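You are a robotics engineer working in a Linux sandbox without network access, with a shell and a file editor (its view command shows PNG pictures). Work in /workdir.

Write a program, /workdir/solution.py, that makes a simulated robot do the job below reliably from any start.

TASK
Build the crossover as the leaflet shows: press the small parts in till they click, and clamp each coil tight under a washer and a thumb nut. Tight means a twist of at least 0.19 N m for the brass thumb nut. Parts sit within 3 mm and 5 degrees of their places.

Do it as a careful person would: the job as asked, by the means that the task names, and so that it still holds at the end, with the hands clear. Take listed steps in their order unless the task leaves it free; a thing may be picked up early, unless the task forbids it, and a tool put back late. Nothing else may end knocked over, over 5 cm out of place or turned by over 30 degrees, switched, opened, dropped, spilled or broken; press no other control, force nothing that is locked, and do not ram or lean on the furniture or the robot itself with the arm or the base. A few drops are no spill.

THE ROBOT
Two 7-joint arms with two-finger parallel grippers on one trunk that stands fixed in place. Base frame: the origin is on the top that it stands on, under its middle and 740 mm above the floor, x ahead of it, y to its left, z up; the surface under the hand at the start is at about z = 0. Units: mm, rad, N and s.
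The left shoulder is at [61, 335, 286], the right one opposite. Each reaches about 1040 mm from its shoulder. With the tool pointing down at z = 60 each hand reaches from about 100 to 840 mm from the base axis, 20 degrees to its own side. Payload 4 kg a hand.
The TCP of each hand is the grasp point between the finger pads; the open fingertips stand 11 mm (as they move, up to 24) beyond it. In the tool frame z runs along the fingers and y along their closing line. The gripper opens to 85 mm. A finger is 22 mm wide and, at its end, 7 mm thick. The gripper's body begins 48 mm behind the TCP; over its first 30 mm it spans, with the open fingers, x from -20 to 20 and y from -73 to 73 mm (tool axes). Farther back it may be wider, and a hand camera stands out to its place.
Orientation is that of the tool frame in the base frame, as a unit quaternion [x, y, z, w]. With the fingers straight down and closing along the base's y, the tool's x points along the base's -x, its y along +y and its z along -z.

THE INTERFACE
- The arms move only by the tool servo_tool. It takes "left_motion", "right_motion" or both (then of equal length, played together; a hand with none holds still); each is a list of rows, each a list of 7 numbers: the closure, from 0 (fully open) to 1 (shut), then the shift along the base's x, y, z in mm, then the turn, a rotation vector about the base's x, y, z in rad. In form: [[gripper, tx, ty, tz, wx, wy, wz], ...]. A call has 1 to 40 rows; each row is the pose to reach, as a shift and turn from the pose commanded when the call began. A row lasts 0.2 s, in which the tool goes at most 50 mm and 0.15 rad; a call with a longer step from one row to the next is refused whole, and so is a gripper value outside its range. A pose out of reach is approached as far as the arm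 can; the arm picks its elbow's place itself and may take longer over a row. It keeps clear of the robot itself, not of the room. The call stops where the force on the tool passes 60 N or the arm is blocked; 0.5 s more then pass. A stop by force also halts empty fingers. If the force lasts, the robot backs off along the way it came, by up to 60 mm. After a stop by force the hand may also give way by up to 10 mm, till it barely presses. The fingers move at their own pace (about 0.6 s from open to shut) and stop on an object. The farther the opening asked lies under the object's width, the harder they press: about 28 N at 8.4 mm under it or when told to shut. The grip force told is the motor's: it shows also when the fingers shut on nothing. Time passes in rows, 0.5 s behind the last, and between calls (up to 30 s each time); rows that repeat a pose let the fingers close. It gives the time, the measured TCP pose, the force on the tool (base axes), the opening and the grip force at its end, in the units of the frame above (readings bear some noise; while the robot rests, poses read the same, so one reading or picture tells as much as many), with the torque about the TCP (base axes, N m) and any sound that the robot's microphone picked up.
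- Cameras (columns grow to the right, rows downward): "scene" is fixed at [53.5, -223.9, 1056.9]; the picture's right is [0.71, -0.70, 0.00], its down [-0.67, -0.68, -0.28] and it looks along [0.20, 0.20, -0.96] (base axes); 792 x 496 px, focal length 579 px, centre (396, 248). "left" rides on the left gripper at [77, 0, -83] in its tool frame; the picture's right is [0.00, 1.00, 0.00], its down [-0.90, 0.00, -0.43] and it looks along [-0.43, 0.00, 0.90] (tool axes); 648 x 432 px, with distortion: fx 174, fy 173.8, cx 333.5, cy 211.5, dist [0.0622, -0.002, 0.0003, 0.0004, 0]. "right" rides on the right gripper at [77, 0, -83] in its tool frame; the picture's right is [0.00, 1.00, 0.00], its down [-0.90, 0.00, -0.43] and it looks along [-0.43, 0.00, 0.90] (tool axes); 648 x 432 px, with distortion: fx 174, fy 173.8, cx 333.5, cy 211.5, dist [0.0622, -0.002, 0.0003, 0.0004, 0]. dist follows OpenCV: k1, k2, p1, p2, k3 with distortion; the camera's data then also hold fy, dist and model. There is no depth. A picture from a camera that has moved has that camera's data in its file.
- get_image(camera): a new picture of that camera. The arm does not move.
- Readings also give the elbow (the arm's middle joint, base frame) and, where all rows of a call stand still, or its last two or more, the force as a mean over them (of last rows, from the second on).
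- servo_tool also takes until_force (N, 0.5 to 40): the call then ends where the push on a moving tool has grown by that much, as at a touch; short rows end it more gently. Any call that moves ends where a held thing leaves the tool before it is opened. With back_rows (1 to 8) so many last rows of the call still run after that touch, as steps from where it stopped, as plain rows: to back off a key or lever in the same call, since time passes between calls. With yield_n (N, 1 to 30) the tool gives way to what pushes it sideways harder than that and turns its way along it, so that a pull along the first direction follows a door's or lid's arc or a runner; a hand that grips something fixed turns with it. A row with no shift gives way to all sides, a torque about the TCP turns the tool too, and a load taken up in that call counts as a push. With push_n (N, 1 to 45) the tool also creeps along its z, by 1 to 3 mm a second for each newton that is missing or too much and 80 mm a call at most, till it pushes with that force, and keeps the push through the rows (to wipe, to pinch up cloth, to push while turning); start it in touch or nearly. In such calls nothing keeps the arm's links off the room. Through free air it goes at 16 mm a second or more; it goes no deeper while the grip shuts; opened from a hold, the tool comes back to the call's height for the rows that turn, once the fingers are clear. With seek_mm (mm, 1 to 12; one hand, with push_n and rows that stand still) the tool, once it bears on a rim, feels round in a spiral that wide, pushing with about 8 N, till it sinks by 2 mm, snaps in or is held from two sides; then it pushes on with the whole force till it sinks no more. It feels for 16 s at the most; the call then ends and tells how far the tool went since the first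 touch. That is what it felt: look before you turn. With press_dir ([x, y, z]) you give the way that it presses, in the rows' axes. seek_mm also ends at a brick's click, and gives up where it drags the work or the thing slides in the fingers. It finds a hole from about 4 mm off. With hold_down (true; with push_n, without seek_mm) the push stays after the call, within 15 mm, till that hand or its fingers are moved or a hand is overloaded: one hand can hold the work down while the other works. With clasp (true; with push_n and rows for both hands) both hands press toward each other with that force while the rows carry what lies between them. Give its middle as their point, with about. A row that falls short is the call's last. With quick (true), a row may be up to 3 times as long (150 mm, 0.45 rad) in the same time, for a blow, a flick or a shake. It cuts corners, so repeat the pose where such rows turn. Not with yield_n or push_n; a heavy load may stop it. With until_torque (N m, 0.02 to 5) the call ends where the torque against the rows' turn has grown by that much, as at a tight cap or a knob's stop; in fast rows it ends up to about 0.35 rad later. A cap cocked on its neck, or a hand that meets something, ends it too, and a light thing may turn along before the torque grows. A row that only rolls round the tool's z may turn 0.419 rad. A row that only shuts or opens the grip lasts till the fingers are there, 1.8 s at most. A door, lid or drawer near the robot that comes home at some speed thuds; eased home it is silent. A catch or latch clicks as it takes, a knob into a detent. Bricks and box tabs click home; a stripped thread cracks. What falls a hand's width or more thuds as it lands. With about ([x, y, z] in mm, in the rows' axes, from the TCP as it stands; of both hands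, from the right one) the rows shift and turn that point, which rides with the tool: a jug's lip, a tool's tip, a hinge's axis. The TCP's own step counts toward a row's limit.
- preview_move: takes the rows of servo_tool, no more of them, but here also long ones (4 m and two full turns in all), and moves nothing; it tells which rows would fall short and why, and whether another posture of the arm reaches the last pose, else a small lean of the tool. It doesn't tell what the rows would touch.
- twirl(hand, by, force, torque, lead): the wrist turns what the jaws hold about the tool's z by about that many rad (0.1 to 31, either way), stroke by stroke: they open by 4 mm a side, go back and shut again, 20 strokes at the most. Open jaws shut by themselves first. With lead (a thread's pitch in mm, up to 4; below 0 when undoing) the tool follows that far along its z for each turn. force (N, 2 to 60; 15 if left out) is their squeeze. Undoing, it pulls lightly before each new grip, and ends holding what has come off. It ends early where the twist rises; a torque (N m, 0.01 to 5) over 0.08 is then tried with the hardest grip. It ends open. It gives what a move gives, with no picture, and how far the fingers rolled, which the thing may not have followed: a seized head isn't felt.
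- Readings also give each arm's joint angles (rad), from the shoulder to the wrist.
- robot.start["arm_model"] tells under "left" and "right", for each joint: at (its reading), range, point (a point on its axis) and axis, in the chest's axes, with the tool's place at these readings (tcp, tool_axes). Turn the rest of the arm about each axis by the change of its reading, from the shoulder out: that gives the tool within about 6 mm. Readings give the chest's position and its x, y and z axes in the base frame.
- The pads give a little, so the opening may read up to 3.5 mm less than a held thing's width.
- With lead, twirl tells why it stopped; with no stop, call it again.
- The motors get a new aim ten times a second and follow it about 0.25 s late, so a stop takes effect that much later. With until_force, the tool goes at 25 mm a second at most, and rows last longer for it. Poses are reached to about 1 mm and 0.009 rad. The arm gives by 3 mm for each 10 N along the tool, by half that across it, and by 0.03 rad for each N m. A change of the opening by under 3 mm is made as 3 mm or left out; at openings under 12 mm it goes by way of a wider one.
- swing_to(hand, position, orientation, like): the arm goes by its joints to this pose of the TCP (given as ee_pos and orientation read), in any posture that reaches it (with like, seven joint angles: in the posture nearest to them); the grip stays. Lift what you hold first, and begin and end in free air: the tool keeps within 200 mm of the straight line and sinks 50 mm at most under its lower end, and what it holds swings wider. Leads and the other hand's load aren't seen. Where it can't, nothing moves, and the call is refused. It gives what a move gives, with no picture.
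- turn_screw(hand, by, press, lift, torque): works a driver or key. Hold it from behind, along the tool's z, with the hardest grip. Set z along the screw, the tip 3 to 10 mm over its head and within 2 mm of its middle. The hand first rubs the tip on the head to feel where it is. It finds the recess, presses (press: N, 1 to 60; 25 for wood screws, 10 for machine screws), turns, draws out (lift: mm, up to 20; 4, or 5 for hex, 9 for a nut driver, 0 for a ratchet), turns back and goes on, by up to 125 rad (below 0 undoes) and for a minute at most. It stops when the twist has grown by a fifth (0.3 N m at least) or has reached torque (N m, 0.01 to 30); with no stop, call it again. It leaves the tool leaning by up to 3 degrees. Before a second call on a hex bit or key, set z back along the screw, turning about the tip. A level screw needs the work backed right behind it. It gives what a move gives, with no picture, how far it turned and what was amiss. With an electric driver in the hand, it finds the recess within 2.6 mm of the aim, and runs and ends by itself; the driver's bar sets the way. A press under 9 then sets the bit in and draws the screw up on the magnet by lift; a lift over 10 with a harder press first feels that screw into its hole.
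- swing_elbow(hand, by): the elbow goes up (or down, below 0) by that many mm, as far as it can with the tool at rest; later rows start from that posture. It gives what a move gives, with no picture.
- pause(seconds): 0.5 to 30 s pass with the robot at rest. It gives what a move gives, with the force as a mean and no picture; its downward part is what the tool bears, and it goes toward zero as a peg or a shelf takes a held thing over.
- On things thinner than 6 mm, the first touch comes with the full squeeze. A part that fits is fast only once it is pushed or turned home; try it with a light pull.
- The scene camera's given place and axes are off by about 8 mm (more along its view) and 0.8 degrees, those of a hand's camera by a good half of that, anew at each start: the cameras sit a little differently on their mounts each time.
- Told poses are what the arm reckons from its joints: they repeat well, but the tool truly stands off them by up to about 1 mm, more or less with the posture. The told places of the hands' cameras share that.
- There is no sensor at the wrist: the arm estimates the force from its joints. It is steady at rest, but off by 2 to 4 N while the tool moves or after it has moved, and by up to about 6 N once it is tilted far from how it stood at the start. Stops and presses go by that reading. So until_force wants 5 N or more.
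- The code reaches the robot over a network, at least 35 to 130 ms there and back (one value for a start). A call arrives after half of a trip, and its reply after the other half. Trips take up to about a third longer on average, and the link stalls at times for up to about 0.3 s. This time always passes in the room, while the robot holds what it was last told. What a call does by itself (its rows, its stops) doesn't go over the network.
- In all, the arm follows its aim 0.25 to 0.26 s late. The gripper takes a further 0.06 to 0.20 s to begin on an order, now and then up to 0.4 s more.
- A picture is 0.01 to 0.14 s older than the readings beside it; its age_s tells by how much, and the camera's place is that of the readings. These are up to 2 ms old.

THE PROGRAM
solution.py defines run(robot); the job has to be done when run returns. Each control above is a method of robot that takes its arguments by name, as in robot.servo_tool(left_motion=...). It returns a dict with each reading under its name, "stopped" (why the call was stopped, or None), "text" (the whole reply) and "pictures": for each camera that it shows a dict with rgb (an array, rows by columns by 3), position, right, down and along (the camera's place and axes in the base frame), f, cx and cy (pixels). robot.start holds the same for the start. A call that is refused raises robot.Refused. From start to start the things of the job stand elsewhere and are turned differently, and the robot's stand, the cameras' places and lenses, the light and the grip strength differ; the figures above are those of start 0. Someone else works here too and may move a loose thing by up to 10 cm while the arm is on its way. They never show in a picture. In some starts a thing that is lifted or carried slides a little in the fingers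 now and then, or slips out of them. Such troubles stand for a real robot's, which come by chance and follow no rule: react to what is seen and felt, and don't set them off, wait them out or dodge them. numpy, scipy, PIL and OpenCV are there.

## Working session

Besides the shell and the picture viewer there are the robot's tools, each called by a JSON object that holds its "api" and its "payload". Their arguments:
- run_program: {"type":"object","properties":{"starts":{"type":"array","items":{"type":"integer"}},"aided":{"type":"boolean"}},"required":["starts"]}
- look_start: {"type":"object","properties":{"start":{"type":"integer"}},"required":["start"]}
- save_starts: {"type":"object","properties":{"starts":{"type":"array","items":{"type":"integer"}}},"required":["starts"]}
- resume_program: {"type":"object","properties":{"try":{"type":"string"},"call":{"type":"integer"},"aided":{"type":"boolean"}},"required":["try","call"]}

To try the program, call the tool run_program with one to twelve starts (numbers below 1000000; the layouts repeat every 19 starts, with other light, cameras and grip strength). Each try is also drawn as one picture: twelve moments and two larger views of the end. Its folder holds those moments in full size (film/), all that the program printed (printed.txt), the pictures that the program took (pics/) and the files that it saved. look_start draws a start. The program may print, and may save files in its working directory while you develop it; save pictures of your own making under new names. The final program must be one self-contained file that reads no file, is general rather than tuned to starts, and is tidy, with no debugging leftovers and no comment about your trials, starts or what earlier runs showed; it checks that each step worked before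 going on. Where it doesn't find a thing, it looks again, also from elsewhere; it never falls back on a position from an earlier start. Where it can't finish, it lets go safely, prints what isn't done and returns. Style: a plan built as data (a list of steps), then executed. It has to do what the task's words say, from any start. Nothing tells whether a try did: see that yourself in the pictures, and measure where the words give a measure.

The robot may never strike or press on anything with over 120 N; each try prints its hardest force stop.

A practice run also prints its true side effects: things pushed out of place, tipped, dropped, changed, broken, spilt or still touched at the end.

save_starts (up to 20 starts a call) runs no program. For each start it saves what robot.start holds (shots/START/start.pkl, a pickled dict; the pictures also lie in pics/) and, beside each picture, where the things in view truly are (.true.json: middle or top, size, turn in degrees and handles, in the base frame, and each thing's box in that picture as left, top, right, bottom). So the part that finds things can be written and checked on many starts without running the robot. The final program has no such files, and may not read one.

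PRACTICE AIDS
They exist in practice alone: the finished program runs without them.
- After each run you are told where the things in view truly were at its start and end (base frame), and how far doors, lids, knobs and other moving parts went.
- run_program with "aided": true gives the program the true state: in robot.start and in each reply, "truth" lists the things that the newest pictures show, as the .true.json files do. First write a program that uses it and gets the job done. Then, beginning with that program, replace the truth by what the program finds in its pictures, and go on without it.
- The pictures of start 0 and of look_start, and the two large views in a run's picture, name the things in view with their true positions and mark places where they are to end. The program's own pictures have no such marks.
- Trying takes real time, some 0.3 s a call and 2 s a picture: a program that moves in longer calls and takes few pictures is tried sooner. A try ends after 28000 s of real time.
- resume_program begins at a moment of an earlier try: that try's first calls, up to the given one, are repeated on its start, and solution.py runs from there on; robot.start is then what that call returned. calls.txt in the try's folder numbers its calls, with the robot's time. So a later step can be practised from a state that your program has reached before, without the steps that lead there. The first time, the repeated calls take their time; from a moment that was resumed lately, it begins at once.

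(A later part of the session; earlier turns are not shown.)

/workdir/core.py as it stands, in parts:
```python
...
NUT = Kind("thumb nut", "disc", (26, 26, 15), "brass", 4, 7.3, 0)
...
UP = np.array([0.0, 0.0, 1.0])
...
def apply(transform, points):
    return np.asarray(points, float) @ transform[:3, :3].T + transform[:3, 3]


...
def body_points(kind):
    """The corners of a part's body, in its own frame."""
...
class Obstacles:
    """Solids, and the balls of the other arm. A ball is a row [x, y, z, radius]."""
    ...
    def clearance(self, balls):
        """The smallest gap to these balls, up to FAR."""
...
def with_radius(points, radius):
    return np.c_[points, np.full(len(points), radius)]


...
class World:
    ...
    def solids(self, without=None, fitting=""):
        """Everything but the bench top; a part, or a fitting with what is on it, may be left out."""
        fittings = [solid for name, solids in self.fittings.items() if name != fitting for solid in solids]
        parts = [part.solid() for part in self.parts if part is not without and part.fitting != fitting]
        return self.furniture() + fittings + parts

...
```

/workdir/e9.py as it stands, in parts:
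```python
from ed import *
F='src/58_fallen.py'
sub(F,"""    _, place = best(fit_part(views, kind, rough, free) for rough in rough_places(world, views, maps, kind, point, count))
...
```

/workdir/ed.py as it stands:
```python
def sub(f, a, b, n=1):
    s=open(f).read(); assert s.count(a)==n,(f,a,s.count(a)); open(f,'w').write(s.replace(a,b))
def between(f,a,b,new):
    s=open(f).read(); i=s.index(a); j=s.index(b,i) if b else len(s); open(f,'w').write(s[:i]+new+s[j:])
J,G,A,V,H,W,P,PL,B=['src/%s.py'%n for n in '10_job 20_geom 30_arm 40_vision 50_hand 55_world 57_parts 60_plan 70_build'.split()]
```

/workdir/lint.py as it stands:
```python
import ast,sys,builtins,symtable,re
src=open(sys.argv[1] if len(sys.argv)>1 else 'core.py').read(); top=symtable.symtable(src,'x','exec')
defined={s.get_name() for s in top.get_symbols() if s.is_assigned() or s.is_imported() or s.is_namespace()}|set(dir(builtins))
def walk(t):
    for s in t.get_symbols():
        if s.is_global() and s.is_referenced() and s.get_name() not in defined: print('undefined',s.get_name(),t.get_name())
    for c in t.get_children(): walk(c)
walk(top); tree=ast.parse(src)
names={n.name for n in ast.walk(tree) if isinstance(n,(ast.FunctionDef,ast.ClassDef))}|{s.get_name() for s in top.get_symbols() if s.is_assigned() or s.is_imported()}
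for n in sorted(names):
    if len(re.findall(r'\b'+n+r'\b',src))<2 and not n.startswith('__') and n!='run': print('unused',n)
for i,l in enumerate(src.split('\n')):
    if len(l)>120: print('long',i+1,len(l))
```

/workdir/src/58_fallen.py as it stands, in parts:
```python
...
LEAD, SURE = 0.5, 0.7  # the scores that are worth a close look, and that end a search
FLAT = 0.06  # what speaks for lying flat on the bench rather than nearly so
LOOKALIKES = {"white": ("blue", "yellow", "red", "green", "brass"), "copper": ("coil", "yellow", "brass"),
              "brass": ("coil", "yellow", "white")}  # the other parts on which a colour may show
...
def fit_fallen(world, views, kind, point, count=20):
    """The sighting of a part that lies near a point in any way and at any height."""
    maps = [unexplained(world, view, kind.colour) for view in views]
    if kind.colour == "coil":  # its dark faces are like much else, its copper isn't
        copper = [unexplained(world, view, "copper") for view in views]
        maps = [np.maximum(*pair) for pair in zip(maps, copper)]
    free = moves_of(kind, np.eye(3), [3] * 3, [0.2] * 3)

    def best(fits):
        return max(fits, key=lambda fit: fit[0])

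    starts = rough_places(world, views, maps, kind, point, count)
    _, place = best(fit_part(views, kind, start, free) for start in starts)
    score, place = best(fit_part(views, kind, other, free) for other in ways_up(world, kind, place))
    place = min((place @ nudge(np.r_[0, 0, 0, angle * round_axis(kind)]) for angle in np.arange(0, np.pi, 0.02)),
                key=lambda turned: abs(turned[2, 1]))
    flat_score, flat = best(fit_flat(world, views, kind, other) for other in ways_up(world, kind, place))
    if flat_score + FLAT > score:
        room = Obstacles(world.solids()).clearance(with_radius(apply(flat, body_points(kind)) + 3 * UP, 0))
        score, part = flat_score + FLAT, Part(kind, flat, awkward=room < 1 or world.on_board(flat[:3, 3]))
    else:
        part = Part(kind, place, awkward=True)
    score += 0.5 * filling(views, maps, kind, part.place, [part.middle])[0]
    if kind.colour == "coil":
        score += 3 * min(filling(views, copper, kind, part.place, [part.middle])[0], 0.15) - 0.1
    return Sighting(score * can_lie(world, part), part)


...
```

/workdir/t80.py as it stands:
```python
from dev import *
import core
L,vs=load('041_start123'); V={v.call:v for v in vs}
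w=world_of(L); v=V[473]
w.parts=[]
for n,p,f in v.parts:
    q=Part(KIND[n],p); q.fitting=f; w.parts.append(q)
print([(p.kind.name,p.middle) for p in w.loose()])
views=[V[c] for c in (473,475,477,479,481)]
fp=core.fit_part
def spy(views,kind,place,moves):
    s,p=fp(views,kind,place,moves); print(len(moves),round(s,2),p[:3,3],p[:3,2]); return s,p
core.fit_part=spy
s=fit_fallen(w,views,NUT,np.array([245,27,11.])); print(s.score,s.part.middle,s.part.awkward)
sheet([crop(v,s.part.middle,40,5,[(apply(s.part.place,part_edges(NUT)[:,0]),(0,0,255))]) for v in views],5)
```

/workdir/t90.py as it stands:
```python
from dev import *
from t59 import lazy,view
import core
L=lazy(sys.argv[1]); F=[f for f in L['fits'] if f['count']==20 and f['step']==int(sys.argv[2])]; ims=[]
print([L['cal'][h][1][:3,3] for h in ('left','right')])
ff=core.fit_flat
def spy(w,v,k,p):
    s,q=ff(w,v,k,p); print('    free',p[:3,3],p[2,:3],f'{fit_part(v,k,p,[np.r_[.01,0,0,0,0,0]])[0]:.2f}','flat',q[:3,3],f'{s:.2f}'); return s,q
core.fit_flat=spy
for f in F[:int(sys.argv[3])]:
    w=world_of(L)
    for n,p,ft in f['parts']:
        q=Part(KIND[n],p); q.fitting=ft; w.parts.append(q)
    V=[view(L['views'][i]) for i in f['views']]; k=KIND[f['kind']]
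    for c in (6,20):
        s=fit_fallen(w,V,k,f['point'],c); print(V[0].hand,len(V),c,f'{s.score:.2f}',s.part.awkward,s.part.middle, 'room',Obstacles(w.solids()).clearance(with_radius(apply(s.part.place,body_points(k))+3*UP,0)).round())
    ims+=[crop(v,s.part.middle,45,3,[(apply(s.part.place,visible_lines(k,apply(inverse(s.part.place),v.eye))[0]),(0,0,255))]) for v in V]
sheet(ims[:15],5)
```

```bash
cd /workdir; export OPENBLAS_NUM_THREADS=1; cat > e91.py <<'EOF'
from ed import *
F='src/58_fallen.py'
sub(F,'''FLAT = 0.06  # what speaks for lying flat on the bench rather than nearly so
''','''FLAT, UNPROPPED = 0.06, 0.2  # what speaks for lying flat rather than nearly so: anywhere, and with nothing to lean on
''')
sub(F,'''    if flat_score + FLAT > score:
        room = Obstacles(world.solids()).clearance(with_radius(apply(flat, body_points(kind)) + 3 * UP, 0))
''','''    room = Obstacles(world.solids()).clearance(with_radius(apply(flat, body_points(kind)) + 3 * UP, 0))
    on_its_hub = kind == NUT and abs(place[2, :3]).max() < 0.97
    if flat_score + (UNPROPPED if room > 8 and not on_its_hub else FLAT) > score:
''')
EOF
PYTHONPATH=. python3 e91.py; ./build.sh; python3 lint.py; python3 t90.py 044_start125 9 3 | grep -v free & python3 t90.py 044_start126 8 3 | grep -v free > /tmp/b.txt; wait; cat /tmp/b.txt;  python3 t80.py | tail -1; (timeout 500 python3 t60.py 0 > /tmp/new0.txt 2>&1 &  timeout 500 python3 t60.py 1 > /tmp/new1.txt 2>&1; wait); for i in 0 1; do diff <(sed 's/ [0-9]*s$//' /tmp/old$i.txt) <(sed 's/ [0-9]*s$//' /tmp/new$i.txt); done
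```

```text
[array([340.49,  69.66,  -1.29]), array([340.09,  70.49,  -0.14])]
left 5 6 1.05 False [439.88 282.09  10.  ] room 37.0
left 5 20 1.05 False [439.88 282.09  10.  ] room 37.0
left 5 6 1.01 False [410.99 269.18  10.  ] room 39.0
left 5 20 1.01 False [410.99 269.18  10.  ] room 39.0
left 5 6 1.10 False [411.29 268.02  10.  ] room 38.0
left 5 20 1.10 False [411.29 268.02  10.  ] room 38.0
[array([261.35,   6.65,  -0.08]), array([261.34,   7.54,   0.16])]
left 1 6 0.00 True [205.45 380.64  35.46] room 34.0
left 1 20 0.00 True [204.88 378.34  41.38] room 37.0
left 1 6 1.21 True [204.73 396.13   7.03] room 42.0
left 1 20 1.21 True [204.73 396.13   7.03] room 42.0
right 1 6 0.99 False [204.73 391.62  13.  ] room 41.0
right 1 20 0.99 False [204.73 391.62  13.  ] room 41.0
0.8720875538944104 [246.15  27.7   12.31] True
30c30
< 74 4 resistor [-206.   16.   11.] 71 [*] 1.18 off 0.9 tilt 180/180 
---
> 74 4 resistor [-206.   16.   11.] 71 [*] 1.18 off 1.0 tilt 180/180 
```

```bash
cd /workdir; sed -n 140,229p src/20_geom.py; cat src/30_arm.py src/50_hand.py
```

```text
    return {"tube": np.array([1.0, 0, 0]), "disc": UP, "block": np.zeros(3)}[kind.shape]


def lying_turn(kind):
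    """How a part usually lies on the bench."""
    return spin((1, 0, 0), np.pi / 2) if kind.pitch else np.eye(3)


def underside(kind, place):
    return apply(place, body_points(kind))[:, 2].min()


def pin_points(kind, out=PIN_LENGTH):
    return grid((-kind.pitch / 2, kind.pitch / 2), [0], [-kind.size[2] / 2 - out])


def outer_points(kind):
    return np.vstack([body_points(kind), pin_points(kind)]) if kind.pitch else body_points(kind)


# A solid is convex: rows [normal, offset], each at most the distance to it.

def solid_round(points, normals):
    normals = unit(np.asarray(normals, float))
    return np.c_[normals, -(np.asarray(points) @ normals.T).max(axis=0)]


def moved_solid(solid, transform):
    return solid @ inverse(transform)


ALL_ROUND = np.array([n for n in grid(*[(-1, 0, 1)] * 3) if n.any()])


def box_solid(x0, x1, y0, y1, top, bottom=-50):
    return solid_round(grid((x0, x1), (y0, y1), (bottom, top)), ALL_ROUND)


def column_solid(x, y, radius, top):
    points = np.vstack([ring(radius, z) for z in (-50, top)]) + (x, y, 0)
    return solid_round(points, np.vstack([ring(1, 0, 16), ring(1, 1, 8), [UP]]))


class Obstacles:
    """Solids, and the balls of the other arm. A ball is a row [x, y, z, radius]."""
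    FAR = 60.0

    def __init__(self, solids, balls=None):
        self.planes, self.balls = np.vstack(solids), balls
        self.counts = np.array([len(solid) for solid in solids])
        self.starts = np.cumsum(self.counts) - self.counts

    def clearance(self, balls):
        """The smallest gap to these balls, up to FAR."""
        middles, radii, normals = balls[:, :3], balls[:, 3:], self.planes[:, :3]
        low, high = (middles - radii).min(axis=0), (middles + radii).max(axis=0)
        bounds = (normals @ (high + low) - np.abs(normals) @ (high - low)) / 2 + self.planes[:, 3]
        near = np.maximum.reduceat(bounds, self.starts) < self.FAR
        gap = self.FAR
        if near.any():
            planes, counts = self.planes[np.repeat(near, self.counts)], self.counts[near]
            sides = middles @ planes[:, :3].T + planes[:, 3]
            gap = min(gap, (np.maximum.reduceat(sides, np.cumsum(counts) - counts, axis=1) - radii).min())
        if self.balls is not None:
            gap = min(gap, (cdist(middles, self.balls[:, :3]) - radii - self.balls[:, 3]).min())
        return gap

    def in_sight(self, eye, points):
        """For each point, whether no solid stands between it and the eye."""
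        if len(points) > 400:
            return np.concatenate([self.in_sight(eye, half) for half in np.array_split(points, 2)])
        start, end = self.planes @ np.r_[eye, 1], points @ self.planes[:, :3].T + self.planes[:, 3]
        share = start / (start - end + 1e-9)
        enters = np.maximum.reduceat(np.where(start > 0, np.where(end < 0, share, 2), 0), self.starts, axis=1)
        leaves = np.minimum.reduceat(np.where((start <= 0) & (end > 0), share, 1), self.starts, axis=1)
        return (enters >= leaves).all(axis=1)


def with_radius(points, radius):
    return np.c_[points, np.full(len(points), radius)]


def moved_balls(balls, transform):
    return np.c_[apply(transform, balls[:, :3]), balls[:, 3]]


def lowest_point(balls, pose):
    """The height of the lowest of some balls in the tool frame, at a pose of the tool."""
    return (apply(tool_frame(pose), balls[:, :3])[:, 2] - balls[:, 3]).min()

# ---------------------------------------------------------------- the robot's model

FULL_OPENING = 85.0
FINGER_HALF = 11.0
CAMERA_MOUNT = frame((77, 0, -83), spin((0, -1, 0), 0.445) @ spin(UP, np.pi / 2))
ROBOT_SOLIDS = [column_solid(0, 0, 49, 70), box_solid(-130, 70, -29, 29, 93, 68), column_solid(-25, 0, 22, 1200),
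                column_solid(60, 330, 48, 340), column_solid(60, -330, 48, 340)]
# The room round its shoulders into which the robot won't take a hand.
GUARDED = Obstacles([column_solid(60, 330, 59, 380), column_solid(60, -330, 59, 380)])


def fingertip(opening):
    """How far the fingertips stand beyond the TCP; they swing on a 57 mm link."""
    return np.sqrt(57.1 ** 2 - (opening / 2 - 4.9) ** 2) - 32.8


@functools.cache
def hand_balls(opening):
    """Balls that cover the fingers, the gripper, its camera and the wrist, in the tool frame."""
    tip, half = fingertip(opening), opening / 2
    knuckle, elbow = np.array([0, half + 21, tip - 48]), np.array([0, 50 + 0.25 * half, -64 - 0.5 * half])
    links = np.linspace(knuckle, elbow, 4)
    finger = np.vstack([
        with_radius(grid(np.linspace(-11, 11, 6), (half, half + 3.5, half + 7), (tip, tip - 7)), 0),
        with_radius(grid((-6, 0, 6), [half + 6], (tip - 15, tip - 23, tip - 31)), 6),
        with_radius(grid((-10, 10), [half + 8], [tip - 45]), 10),
        with_radius(np.vstack([links + (x, 0, 0) for x in (-5, 5)]), 11)])
    return np.vstack([
        finger, finger * (1, -1, 1, 1),
        with_radius(grid([0], (-25, 0, 25), [-70]), 23),
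        with_radius(grid([0], [0], [-122]), 43),
        with_radius(grid([0], [0], (-160, -200, -240, -280, -310)), 49),
        with_radius(grid([-48], (-12, 12), (-87, -111)), 12),
        with_radius(grid((72, 88), (-11, 11), [-95]), 17),
        with_radius(grid([58], (-26, 0, 26), [-152]), 24)])


class Chain:
    """One arm's joints."""
    UPPER_ARM, FOREARM, WRIST = 421, 314, 309

    def __init__(self, start, hand):
        model = start["arm_model"][hand]
        chest = frame(start["chest position"], np.array(start["chest axes"]).T)
        self.zero = np.array(model["at"])
        self.low, self.high = np.array(model["range"]).T
        self.points = np.c_[apply(chest, model["point"]), np.ones(7)]
        self.axes = unit(np.array(model["axis"]) @ chest[:3, :3].T)
        self.twists = np.zeros((7, 4, 4))
        self.twists[:, :3, :3] = np.cross(np.eye(3), self.axes[:, None])
        self.twists[:, :3, 3] = np.cross(self.points[:, :3], self.axes)
        self.tool = chest @ frame(model["tcp"], np.array(model["tool_axes"]).T)
        self.shoulder = np.r_[self.points[0, :2], self.points[1, 2]]

    def forward(self, angles):
        """The tool frame, the joints' places and the joints' axes."""
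        turns = (angles - self.zero)[:, None, None]
        links = np.eye(4) + np.sin(turns) * self.twists + (1 - np.cos(turns)) * (self.twists @ self.twists)
        links = np.array(list(itertools.accumulate(links, np.matmul)))
        places = (links @ self.points[..., None])[:, :3, 0]
        return links[-1] @ self.tool, places, (links[:, :3, :3] @ self.axes[..., None])[..., 0]

    def allows(self, angles):
        """Whether the joints keep off their limits, and the elbow and the wrist aren't straight."""
        inside = (angles > self.low + 0.06) & (angles < self.high - 0.06)
        return inside.all() and angles[3] > 0.35 and abs(angles[5]) > 0.12

    def reach(self, angles, target):
        """The angles for a nearby tool frame, with the least joint motion; None if there are none."""
        for _ in range(8):
            tool, places, axes = self.forward(angles)
            miss = np.concatenate([(target[:3, 3] - tool[:3, 3]) / 300, turn_between(tool[:3, :3], target[:3, :3])])
            if np.abs(miss).max() < 0.004:
                return angles if self.allows(angles) else None
            jacobian = np.hstack([np.cross(axes, tool[:3, 3] - places) / 300, axes])
            change = jacobian @ np.linalg.solve(jacobian.T @ jacobian + 1e-5 * np.eye(6), miss)
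            if np.abs(change).max() > 0.5:
                return None
            angles = angles + change
        return None

    def rough_postures(self, pose):
        """Nearly the angles for a pose with the elbow on top, the wrist either way round."""
        tool = tool_frame(pose)
        way = tool[:3, 3] - self.WRIST * tool[:3, 2] - self.shoulder
        span, upper, fore = np.linalg.norm(way), self.UPPER_ARM, self.FOREARM
        if not 262 < span < 722:
            return []
        lean = np.arccos(way[2] / span) - np.arccos((upper ** 2 + span ** 2 - fore ** 2) / (2 * upper * span))
        bend = np.arccos((span ** 2 - upper ** 2 - fore ** 2) / (2 * upper * fore))
        arm = [heading(way) * self.axes[0, 2], lean, 0, bend]
        straight, _, axes = self.forward(np.r_[arm, 0, 0, 0])
        basis = np.array([np.cross(axes[5], axes[4]), axes[5], axes[4]])
        turn = basis @ tool[:3, :3] @ straight[:3, :3].T @ basis.T
        twist, roll = heading(turn[:, 2]), np.arctan2(turn[2, 1], -turn[2, 0]) * np.sign(axes[4] @ axes[6])
        flex = np.arccos(np.clip(turn[2, 2], -1, 1))
        return [np.r_[arm, wrap(twist + flip), flex * np.cos(flip), wrap(roll + flip)] for flip in (0, np.pi)]

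    def postures(self, pose):
        found = [self.reach(angles, tool_frame(pose)) for angles in self.rough_postures(pose)
                 if self.allows(angles) and abs(angles[4]) < 2.3]
        return [angles for angles in found if angles is not None]

    def upright(self, like, radius, height):
        """The posture with the fingers down at this radius and height, its first and last joints as given."""
        angles = self.rough_postures(np.r_[self.shoulder[:2] + (radius, 0), height, 0, 0, 0])[0]
        return np.r_[like[0], angles[1:6], like[6]]

    def link_balls(self, places):
        """Balls along the upper arm's outer half and the forearm."""
        shares = np.linspace(0, 1, 5)[:, None]
        return with_radius(np.vstack([places[a] + shares * (places[b] - places[a]) for a, b in ((2, 3), (3, 5))]), 62)

    def balls(self, angles):
        """Balls that cover the arm and its hand."""
        tool, places, _ = self.forward(angles)
        hand = [[0, 0, -20, 65], [0, 0, -70, 78], [50, 0, -110, 65], *hand_balls(0)[hand_balls(0)[:, 3] > 40]]
        return np.vstack([self.link_balls(places), moved_balls(np.array(hand), tool)])
# ---------------------------------------------------------------- driving a hand

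HOVER = 36
SWING_STAGE = np.array([1.2, 1.2, 1.2, 1.2, 1.6, 1.2, 3.2])


class Failure(Exception):
    """The job can't go on."""


class Trouble(Failure):
    """Something didn't work this time; the step may be tried again."""


class Refusal(Trouble):
    """The robot refused a call, and nothing moved."""


class Shortfall(Trouble):
    """The arm didn't get to a pose, and has come back."""


class Hand:
    """One arm with its gripper and camera. The rig holds the newest readings."""

    def __init__(self, rig, name):
        self.rig, self.name = rig, name
        self.side = 1 if name == "left" else -1
        self.chain = Chain(rig.readings, name)
        self.aim_opening(self.opening)
        self.aim = self.tool  # the frame from which the next rows count
        self.mount = CAMERA_MOUNT
        self.bench = None    # the bench's colour as its camera sees it
        self.board = None    # the board's frame as this arm reckons it
        self.part = None     # what it holds
        self.held = None     # that part's frame in the tool frame
        self.origin = None   # and where it was taken from
        self.berth = None    # its posture while the other hand works
        self.barred = []     # the poses that it didn't get to in this step

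    def reading(self, what):
        return self.rig.readings[f"{self.name}_{what}"]

    @property
    def tool(self):
        return frame(self.reading("ee_pos"), Rotation.from_quat(self.reading("orientation")).as_matrix())

    @property
    def pose(self):
        return tool_pose(self.tool)

    @property
    def angles(self):
        return np.array(self.reading("joint angles"))

    @property
    def opening(self):
        return self.reading("grip_width")

    @property
    def other(self):
        return next(hand for hand in self.rig.hands if hand is not self)

    @property
    def parked(self):
        return self.berth is not None and np.linalg.norm(self.tool - self.chain.forward(self.berth)[0]) < 15

    def give_up_part(self):
        """Notes that the held part is about where the hand had it last, and gives it."""
        part, self.part = self.part, None
        part.place, part.doubted = self.tool @ self.held, True
        return part

    def look(self):
        picture = self.rig.robot.get_image(camera=self.name)["pictures"][self.name]
        return View(picture, self.tool[:3, 3], self.opening, self.mount, self.bench)

    def call(self, control, target=None, **arguments):
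        """Calls a control that moves this hand; rows count from its target, or from where it stopped."""
        reply = self.rig.call(control, **arguments)
        self.aim = self.tool if reply["stopped"] or target is None else target
        if self.part and self.opening < min(self.part.kind.size) - 4:
            part = self.give_up_part()
            part.place[2, 3] = 0
            raise Trouble(f"the {part.kind.name} slipped out of the fingers")
        return reply

    def servo(self, poses, **options):
        targets = [tool_frame(pose) for pose in poses]
        rows = [[self.closure, *(target[:3, 3] - self.aim[:3, 3]).tolist(),
                 *turn_between(self.aim[:3, :3], target[:3, :3]).tolist()] for target in targets]
        return self.call("servo_tool", targets[-1], **{f"{self.name}_motion": rows}, **options)

    def rows_to(self, pose, step):
        start = tool_pose(self.aim)
        poses = between([start, facing_like(pose, start)], step)
        return [poses[first:first + 20] for first in range(0, len(poses), 20)]

    def check(self, reply):
        if reply["stopped"]:
            raise Trouble(f"the {self.name} hand stopped: {reply['stopped']}")

    def go(self, pose, step=22.0):
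        """Goes straight to a pose through free air."""
        start = self.pose
        for _ in range(3):
            for poses in self.rows_to(pose, step):
                self.check(self.servo(poses))
            if np.linalg.norm(self.pose[:3] - pose[:3]) < 1.3:
                return
            self.aim = self.tool
        if np.linalg.norm(self.pose[:3] - pose[:3]) > 4:
            self.barred.append(pose)
            for poses in self.rows_to(start, step):
                self.check(self.servo(poses))
            raise Shortfall(f"the {self.name} hand fell short")

    def swing(self, angles, tool=None):
        """Goes by the joints to a posture, in stages that keep it on the straight line between the angles."""
        count = 1 + int(np.abs((angles - self.angles) / SWING_STAGE).max())
        stages = np.linspace(self.angles, angles, 1 + count)[1:]
        targets = [self.chain.forward(stage)[0] for stage in stages]
        targets[-1] = targets[-1] if tool is None else tool
        for stage, target in zip(stages, targets):
            try:
                reply = self.call("swing_to", target, hand=self.name, position=target[:3, 3].tolist(),
                                  orientation=Rotation.from_matrix(target[:3, :3]).as_quat().tolist(),
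                                  like=stage.tolist())
            except Refusal:
                for step in np.linspace(self.angles, stage, 7)[1:-1]:
                    self.go(tool_pose(self.chain.forward(step)[0]))
                self.go(tool_pose(target))
            else:
                self.check(reply)

    def drive(self, route, opening=None):
        """Follows a route; an empty hand may take another opening once it has risen."""
        if route.rise[2] > self.pose[2] + 1:
            self.go(route.rise)
        if opening is not None:
            self.set_opening(opening)
        try:
            for angles in route.postures[:-1]:
                self.swing(angles)
            self.swing(route.postures[-1], tool_frame(route.above))
        except Shortfall:
            self.barred.append(route.goal)
            raise
        if route.goal[2] < route.above[2] - 1:
            self.go(route.goal)

    def feel_to(self, pose, force=10, step=4.0):
        """Goes down to a nearby pose but stops at a touch, and then doesn't press; tells whether it touched."""
        if any(self.servo(poses, until_force=force)["stopped"] for poses in self.rows_to(pose, step)):
            return True
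        held_up = self.pose[2] > pose[2] + 2
        if held_up:
            self.servo([self.pose])
        return held_up

    def aim_opening(self, opening):
        """Sets the opening that the next rows ask for."""
        self.closure = float(np.clip(1 - opening / FULL_OPENING, 0, 1))

    def set_opening(self, opening):
        self.aim_opening(opening)
        self.servo([tool_pose(self.aim)])

    def grips(self, *widths):
        """Shuts the fingers, and tells whether they stopped on something of one of these widths."""
        self.set_opening(0)
        return any(-3.6 < self.opening - width < 1.6 for width in widths)

    def rise(self, by=HOVER):
        for poses in self.rows_to(raised(self.pose, by), 12.0):
            self.check(self.servo(poses))


class Rig:
    def __init__(self, robot):
        self.robot, self.readings = robot, robot.start
        self.clicked = False  # whether a part was heard to click since this was last cleared
        self.hands = [Hand(self, name) for name in ("left", "right")]

    def call(self, control, **arguments):
        try:
            self.readings = getattr(self.robot, control)(**arguments)
        except self.robot.Refused as refusal:
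            raise Refusal(f"{control} was refused: {refusal}") from None
        self.clicked |= any(word in str(self.readings.get("heard")) for word in ("snap", "click"))
        return self.readings
```

```bash
cd /workdir; cat src/40_vision.py; cat lint.py; awk 'length>120' solution.py; cmp core.py solution.py && echo same
```

```text
# ---------------------------------------------------------------- pictures

# Chroma is log(blue / green) + i log(red / green), less the bench's. Hues: direction from grey, reach, least strength.
GREY = 0.15 - 0.11j
HUES = {"blue": (-0.75, 0.4, 0.15), "green": (-2.43, 0.13, 0.33), "yellow": (3.0, 0.2, 0.27),
        "brass": (2.92, 0.24, 0.22), "red": (1.66, 0.25, 0.2), "orange": (2.38, 0.17, 0.35),
        "copper": (2.68, 0.38, 0.55)}  # orange, also in the board's green light


class View:
    """A hand camera's picture, with the tool frame at which it was taken."""

    def __init__(self, picture, tcp, opening, mount, bench):
        self.rgb = np.ascontiguousarray(picture["rgb"], np.uint8)
        told = Rotation.from_matrix(np.array([picture[k] for k in ("right", "down", "along")]).T)
        self.tool = frame(tcp, told.as_matrix() @ CAMERA_MOUNT[:3, :3].T)
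        self.opening, self.mount, self.bench = opening, mount, bench
        self.focal = np.array([picture["f"], picture.get("fy", picture["f"])])
        self.centre = np.array([picture["cx"], picture["cy"]]) - 0.5
        self.dist = np.array(picture.get("dist", np.zeros(5)), float)

    @property
    def eye(self):
        return (self.tool @ self.mount)[:3, 3]

    def project(self, points):
        local = apply(inverse(self.tool @ self.mount), points)
        depth = np.maximum(local[..., 2], 1e-3)
        x, y = local[..., 0] / depth, local[..., 1] / depth
        k1, k2, p1, p2, k3 = self.dist
        r2 = np.minimum(x * x + y * y, 10)
        gain = 1 + r2 * (k1 + r2 * (k2 + r2 * k3))
        bent = [x * gain + 2 * p1 * x * y + p2 * (r2 + 2 * x * x),
                y * gain + 2 * p2 * x * y + p1 * (r2 + 2 * y * y)]
        return np.clip(np.stack(bent, axis=-1) * self.focal + self.centre, -5000, 5000)

    def sample(self, pixels, image=None):
        """The picture's values at a two-dimensional array of pixels."""
        image = self.rgb if image is None else image
        return cv2.remap(image, pixels.astype(np.float32), None, cv2.INTER_LINEAR).astype(np.float32)

    def share_of(self, colour, pixels):
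        return self.sample(pixels, self.colours[colour]) / 255

    def colours(self):
        """How much each pixel has of each colour, up to 255; the bench's tan serves as the white balance."""
        logs = np.log(self.rgb + np.float32(3))
        light = logs.mean(axis=2)
        logs = cv2.GaussianBlur(logs, (0, 0), 0.6) - np.log(self.bench + 3, dtype=np.float32)
        chroma = logs[..., 2] - logs[..., 1] + 1j * (logs[..., 0] - logs[..., 1])
        strength, hue = np.abs(chroma - GREY), np.angle(chroma - GREY)
        maps = {name: ramp(strength, least, least + 0.15) * ramp(np.abs(wrap(hue - middle)), reach + 0.12, reach)
                for name, (middle, reach, least) in HUES.items()}
        lighter = light - cv2.medianBlur((light * 40).astype(np.uint8), 61) / np.float32(40)
        maps["plain"] = ramp(np.abs(chroma), 0.06, 0.12) * ramp(strength, 0.25, 0.16)
        maps["white"] = maps["plain"] * ramp(lighter, 0.05, 0.25)
        maps["coil"] = np.maximum(maps["orange"], maps["plain"] - maps["white"])
        for name, reach in (("blue", 9), ("yellow", 9), ("red", 9), ("brass", 25)):
            near = cv2.dilate(cv2.blur(maps[name], (3, 3)), np.ones((reach, reach), np.uint8))
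            maps[name] = np.maximum(maps[name], np.minimum(near, maps["white"]))  # glare and lettering
        return {name: (255 * values).round().astype(np.uint8) for name, values in maps.items()}

    def open_mask(self):
        """1 where the hand itself doesn't block the view."""
        mask = np.ones(self.rgb.shape[:2], np.uint8)
        mask[:3] = mask[-3:] = mask[:, :3] = mask[:, -3:] = 0
        tip, half = fingertip(self.opening), self.opening / 2
        pieces = [grid((-22, 22), (-75, 75), (-48, -80))]
        for side in (-1, 1):
            pad = grid((-12, 12), (half - 0.7, half + 8), (tip + 1, tip - 38))
            knuckle = grid((-14, 14), (half + 2, half + 29), (tip - 35, tip - 52))
            links = np.vstack([knuckle, grid((-21, 21), (5, 75), [-60])])
            pieces += [piece * (1, side, 1) for piece in (pad, np.vstack([pad[::2] + (0, 3, 0), knuckle]), links)]
        for piece in pieces:
            hull = cv2.convexHull(self.project(apply(self.tool, piece)).round().astype(np.int32))
            cv2.fillConvexPoly(mask, hull, 0)
        return mask


def plan_points(origin, x_range, y_range, z, step):
    """A level grid of points in a frame, rows along y."""
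    x, y = np.meshgrid(np.arange(*x_range, step), np.arange(*y_range, step))
    return apply(origin, np.dstack([x, y, np.full(x.shape, z)]))


def peak(values):
    """The index of the highest value of each row, between samples too."""
    rows = np.arange(len(values))
    index = np.clip(values.argmax(axis=1), 1, values.shape[1] - 2)
    before, top, after = (values[rows, index + k] for k in (-1, 0, 1))
    return index + np.clip(0.5 * (after - before) / np.maximum(2 * top - before - after, 1e-6), -1, 1)


def find_board(views):
    """The rough frame of the green board, its front toward the robot; None if it isn't seen."""
    step = 4
    points = plan_points(np.eye(4), (-100, 900), (-600, 600), BOARD_TOP, step)
    green = np.zeros(points.shape[:2], np.float32)
    for view in views:
        red, middle, blue = np.moveaxis(view.rgb.astype(np.float32), 2, 0)
        score = np.clip(((middle - np.maximum(red, blue)) / (middle + 20) - 0.04) / 0.1, 0, 1)
        green = np.maximum(green, view.sample(view.project(points), score))
    patch = plan_points(np.eye(4), (-180, 181), (-180, 181), 0, step)
    best = (0.45, None)
    for yaw in np.radians(np.arange(0, 180, 1.5)):
        outside = (np.abs(patch @ spin(UP, yaw))[..., :2] - BOARD_HALF).max(axis=2)
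        inner, rim = outside < 0, (outside >= 0) & (outside < 24)
        score = cv2.filter2D(green, -1, (inner / inner.sum() - rim / rim.sum()).astype(np.float32))
        if score.max() > best[0]:
            middle = points.reshape(-1, 3)[score.argmax()]
            away = middle @ level(yaw + np.pi / 2) > 0
            best = (score.max(), level_frame(*middle[:2], 0, yaw if away else yaw + np.pi))
    return best[1]


def board_lines():
    """Points on the board's white rings and pale rim, with their normals and weights."""
    circle = ring(1, 0, 60)
    points = [circle * radius + (x, y, BOARD_TOP) for x, y, radius in PRINTED_RINGS]
    normals = [circle, circle]
    along = np.linspace(-0.97, 0.97, 30)[:, None]
    for normal in ring(1, 0, 4):
        points.append((normal + along * np.cross(UP, normal)) * (*BOARD_HALF, 0) + BOARD_TOP * UP)
        normals.append(np.tile(normal, (len(along), 1)))
    return np.vstack(points), np.vstack(normals), np.repeat([1.0, 0.5], 120)


def match_lines(view, board):
    """The board's frame in this view alone, by trying shifts and turns round the given one."""
    points = board_lines()[0]
    bright = cv2.morphologyEx(view.rgb.min(axis=2), cv2.MORPH_TOPHAT, np.ones((7, 7), np.uint8)) * view.open_mask
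    response = cv2.GaussianBlur(np.minimum(bright, 60).astype(np.float32), (0, 0), 1.2)
    for span, step in ((20, 2.5), (3, 1)):
        steps, tries = np.arange(-span, span + 0.1, step), []
        for yaw, z in grid(steps[::2] / 300, steps):
            turned, shifts = board @ level_frame(0, 0, 0, yaw), grid(steps, steps, [z])
            score = view.sample(view.project(apply(turned, points) + shifts[:, None]), response).mean(axis=1)
            tries.append((score.max(), frame(shifts[score.argmax()]) @ turned))
        board = max(tries, key=lambda t: t[0])[1]
    return board


def measure_lines(view, board, reach):
    """Where the board's lines lie in the picture: their indices, pixels and pixel normals."""
    points, normals, _ = board_lines()
    pixels = view.project(apply(board, points))
    along = view.project(apply(board, points + 0.2 * np.cross(UP, normals))) - pixels
    along /= np.linalg.norm(along, axis=1, keepdims=True) + 1e-9
    across = along[:, ::-1] * (1, -1)
    offsets = np.arange(-reach - 3, reach + 3.1, 0.25)
    line = pixels[:, None] + across[:, None] * offsets[:, None]
    grey = view.rgb.min(axis=2).astype(np.float32)
    profile = sum(view.sample(line + k * along[:, None], grey) for k in (-1, 0, 1)) / 3
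    profile = cv2.GaussianBlur(profile, (13, 1), 2.0)
    before, middle, after = profile[:, :-24], profile[:, 12:-12], profile[:, 24:]
    index = peak(middle - (before + after) / 2)
    height = (middle - np.maximum(before, after))[np.arange(len(index)), index.round().astype(int)]
    found = pixels + across * (index * 0.25 - reach)[:, None]
    good = (height > 14) & (np.abs(index * 0.25 - reach) < reach - 0.2)
    good &= view.sample(line, view.open_mask).all(axis=1)
    return np.flatnonzero(good), found[good], across[good]


def line_misses(view, board, lines):
    points, _, weights = board_lines()
    index, pixels, across = lines
    return ((view.project(apply(board, points[index])) - pixels) * across).sum(axis=1) * weights[index]


def calibrate(views, board):
    """Fits a camera's mount and the board's frame to its views; None if they don't agree."""
    seen = [match_lines(view, board) for view in views]
    spread = np.array([6, 6, 8, 0.01, 0.01, 0.01, 50, 50, 0.7, 0.2])

    def unpack(x):
        for view in views:
            view.mount = CAMERA_MOUNT @ nudge(x[:6])
        return board @ level_frame(*x[6:])

    def misses(x):
        fitted = unpack(x)
        return np.concatenate([line_misses(view, fitted, found) for view, found in zip(views, lines)])

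    x = np.zeros(10)
    for reach in (3, 2.5, 2):
        lines = [measure_lines(view, guess, reach) for view, guess in zip(views, seen)]
        if sum(len(index) for index, _, _ in lines) < 40 * len(views):
            return None
        for loss in ("soft_l1", "cauchy"):
            x = least_squares(lambda x: np.r_[misses(x), x / spread], x, loss=loss, f_scale=0.5, x_scale=spread).x
        seen = [unpack(x)] * len(views)
    return (views[0].mount, seen[0]) if np.median(np.abs(misses(x))) < 0.45 else None

import ast,sys,builtins,symtable,re
src=open(sys.argv[1] if len(sys.argv)>1 else 'core.py').read(); top=symtable.symtable(src,'x','exec')
defined={s.get_name() for s in top.get_symbols() if s.is_assigned() or s.is_imported() or s.is_namespace()}|set(dir(builtins))
def walk(t):
    for s in t.get_symbols():
        if s.is_global() and s.is_referenced() and s.get_name() not in defined: print('undefined',s.get_name(),t.get_name())
    for c in t.get_children(): walk(c)
walk(top); tree=ast.parse(src)
names={n.name for n in ast.walk(tree) if isinstance(n,(ast.FunctionDef,ast.ClassDef))}|{s.get_name() for s in top.get_symbols() if s.is_assigned() or s.is_imported()}
for n in sorted(names):
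    if len(re.findall(r'\b'+n+r'\b',src))<2 and not n.startswith('__') and n!='run': print('unused',n)
for i,l in enumerate(src.split('\n')):
    if len(l)>120: print('long',i+1,len(l))
same
```

```bash
cd /workdir; rm -rf src_bak8b; cp -r src src_bak9; cp solution.py solution_final9.py; md5sum solution.py; df -h /workdir | tail -1
```

```text
80c8aaf9cec47aed77b68e42fe88f6c2  solution.py
/dev/vda        252G   10G   72G  13% /
```

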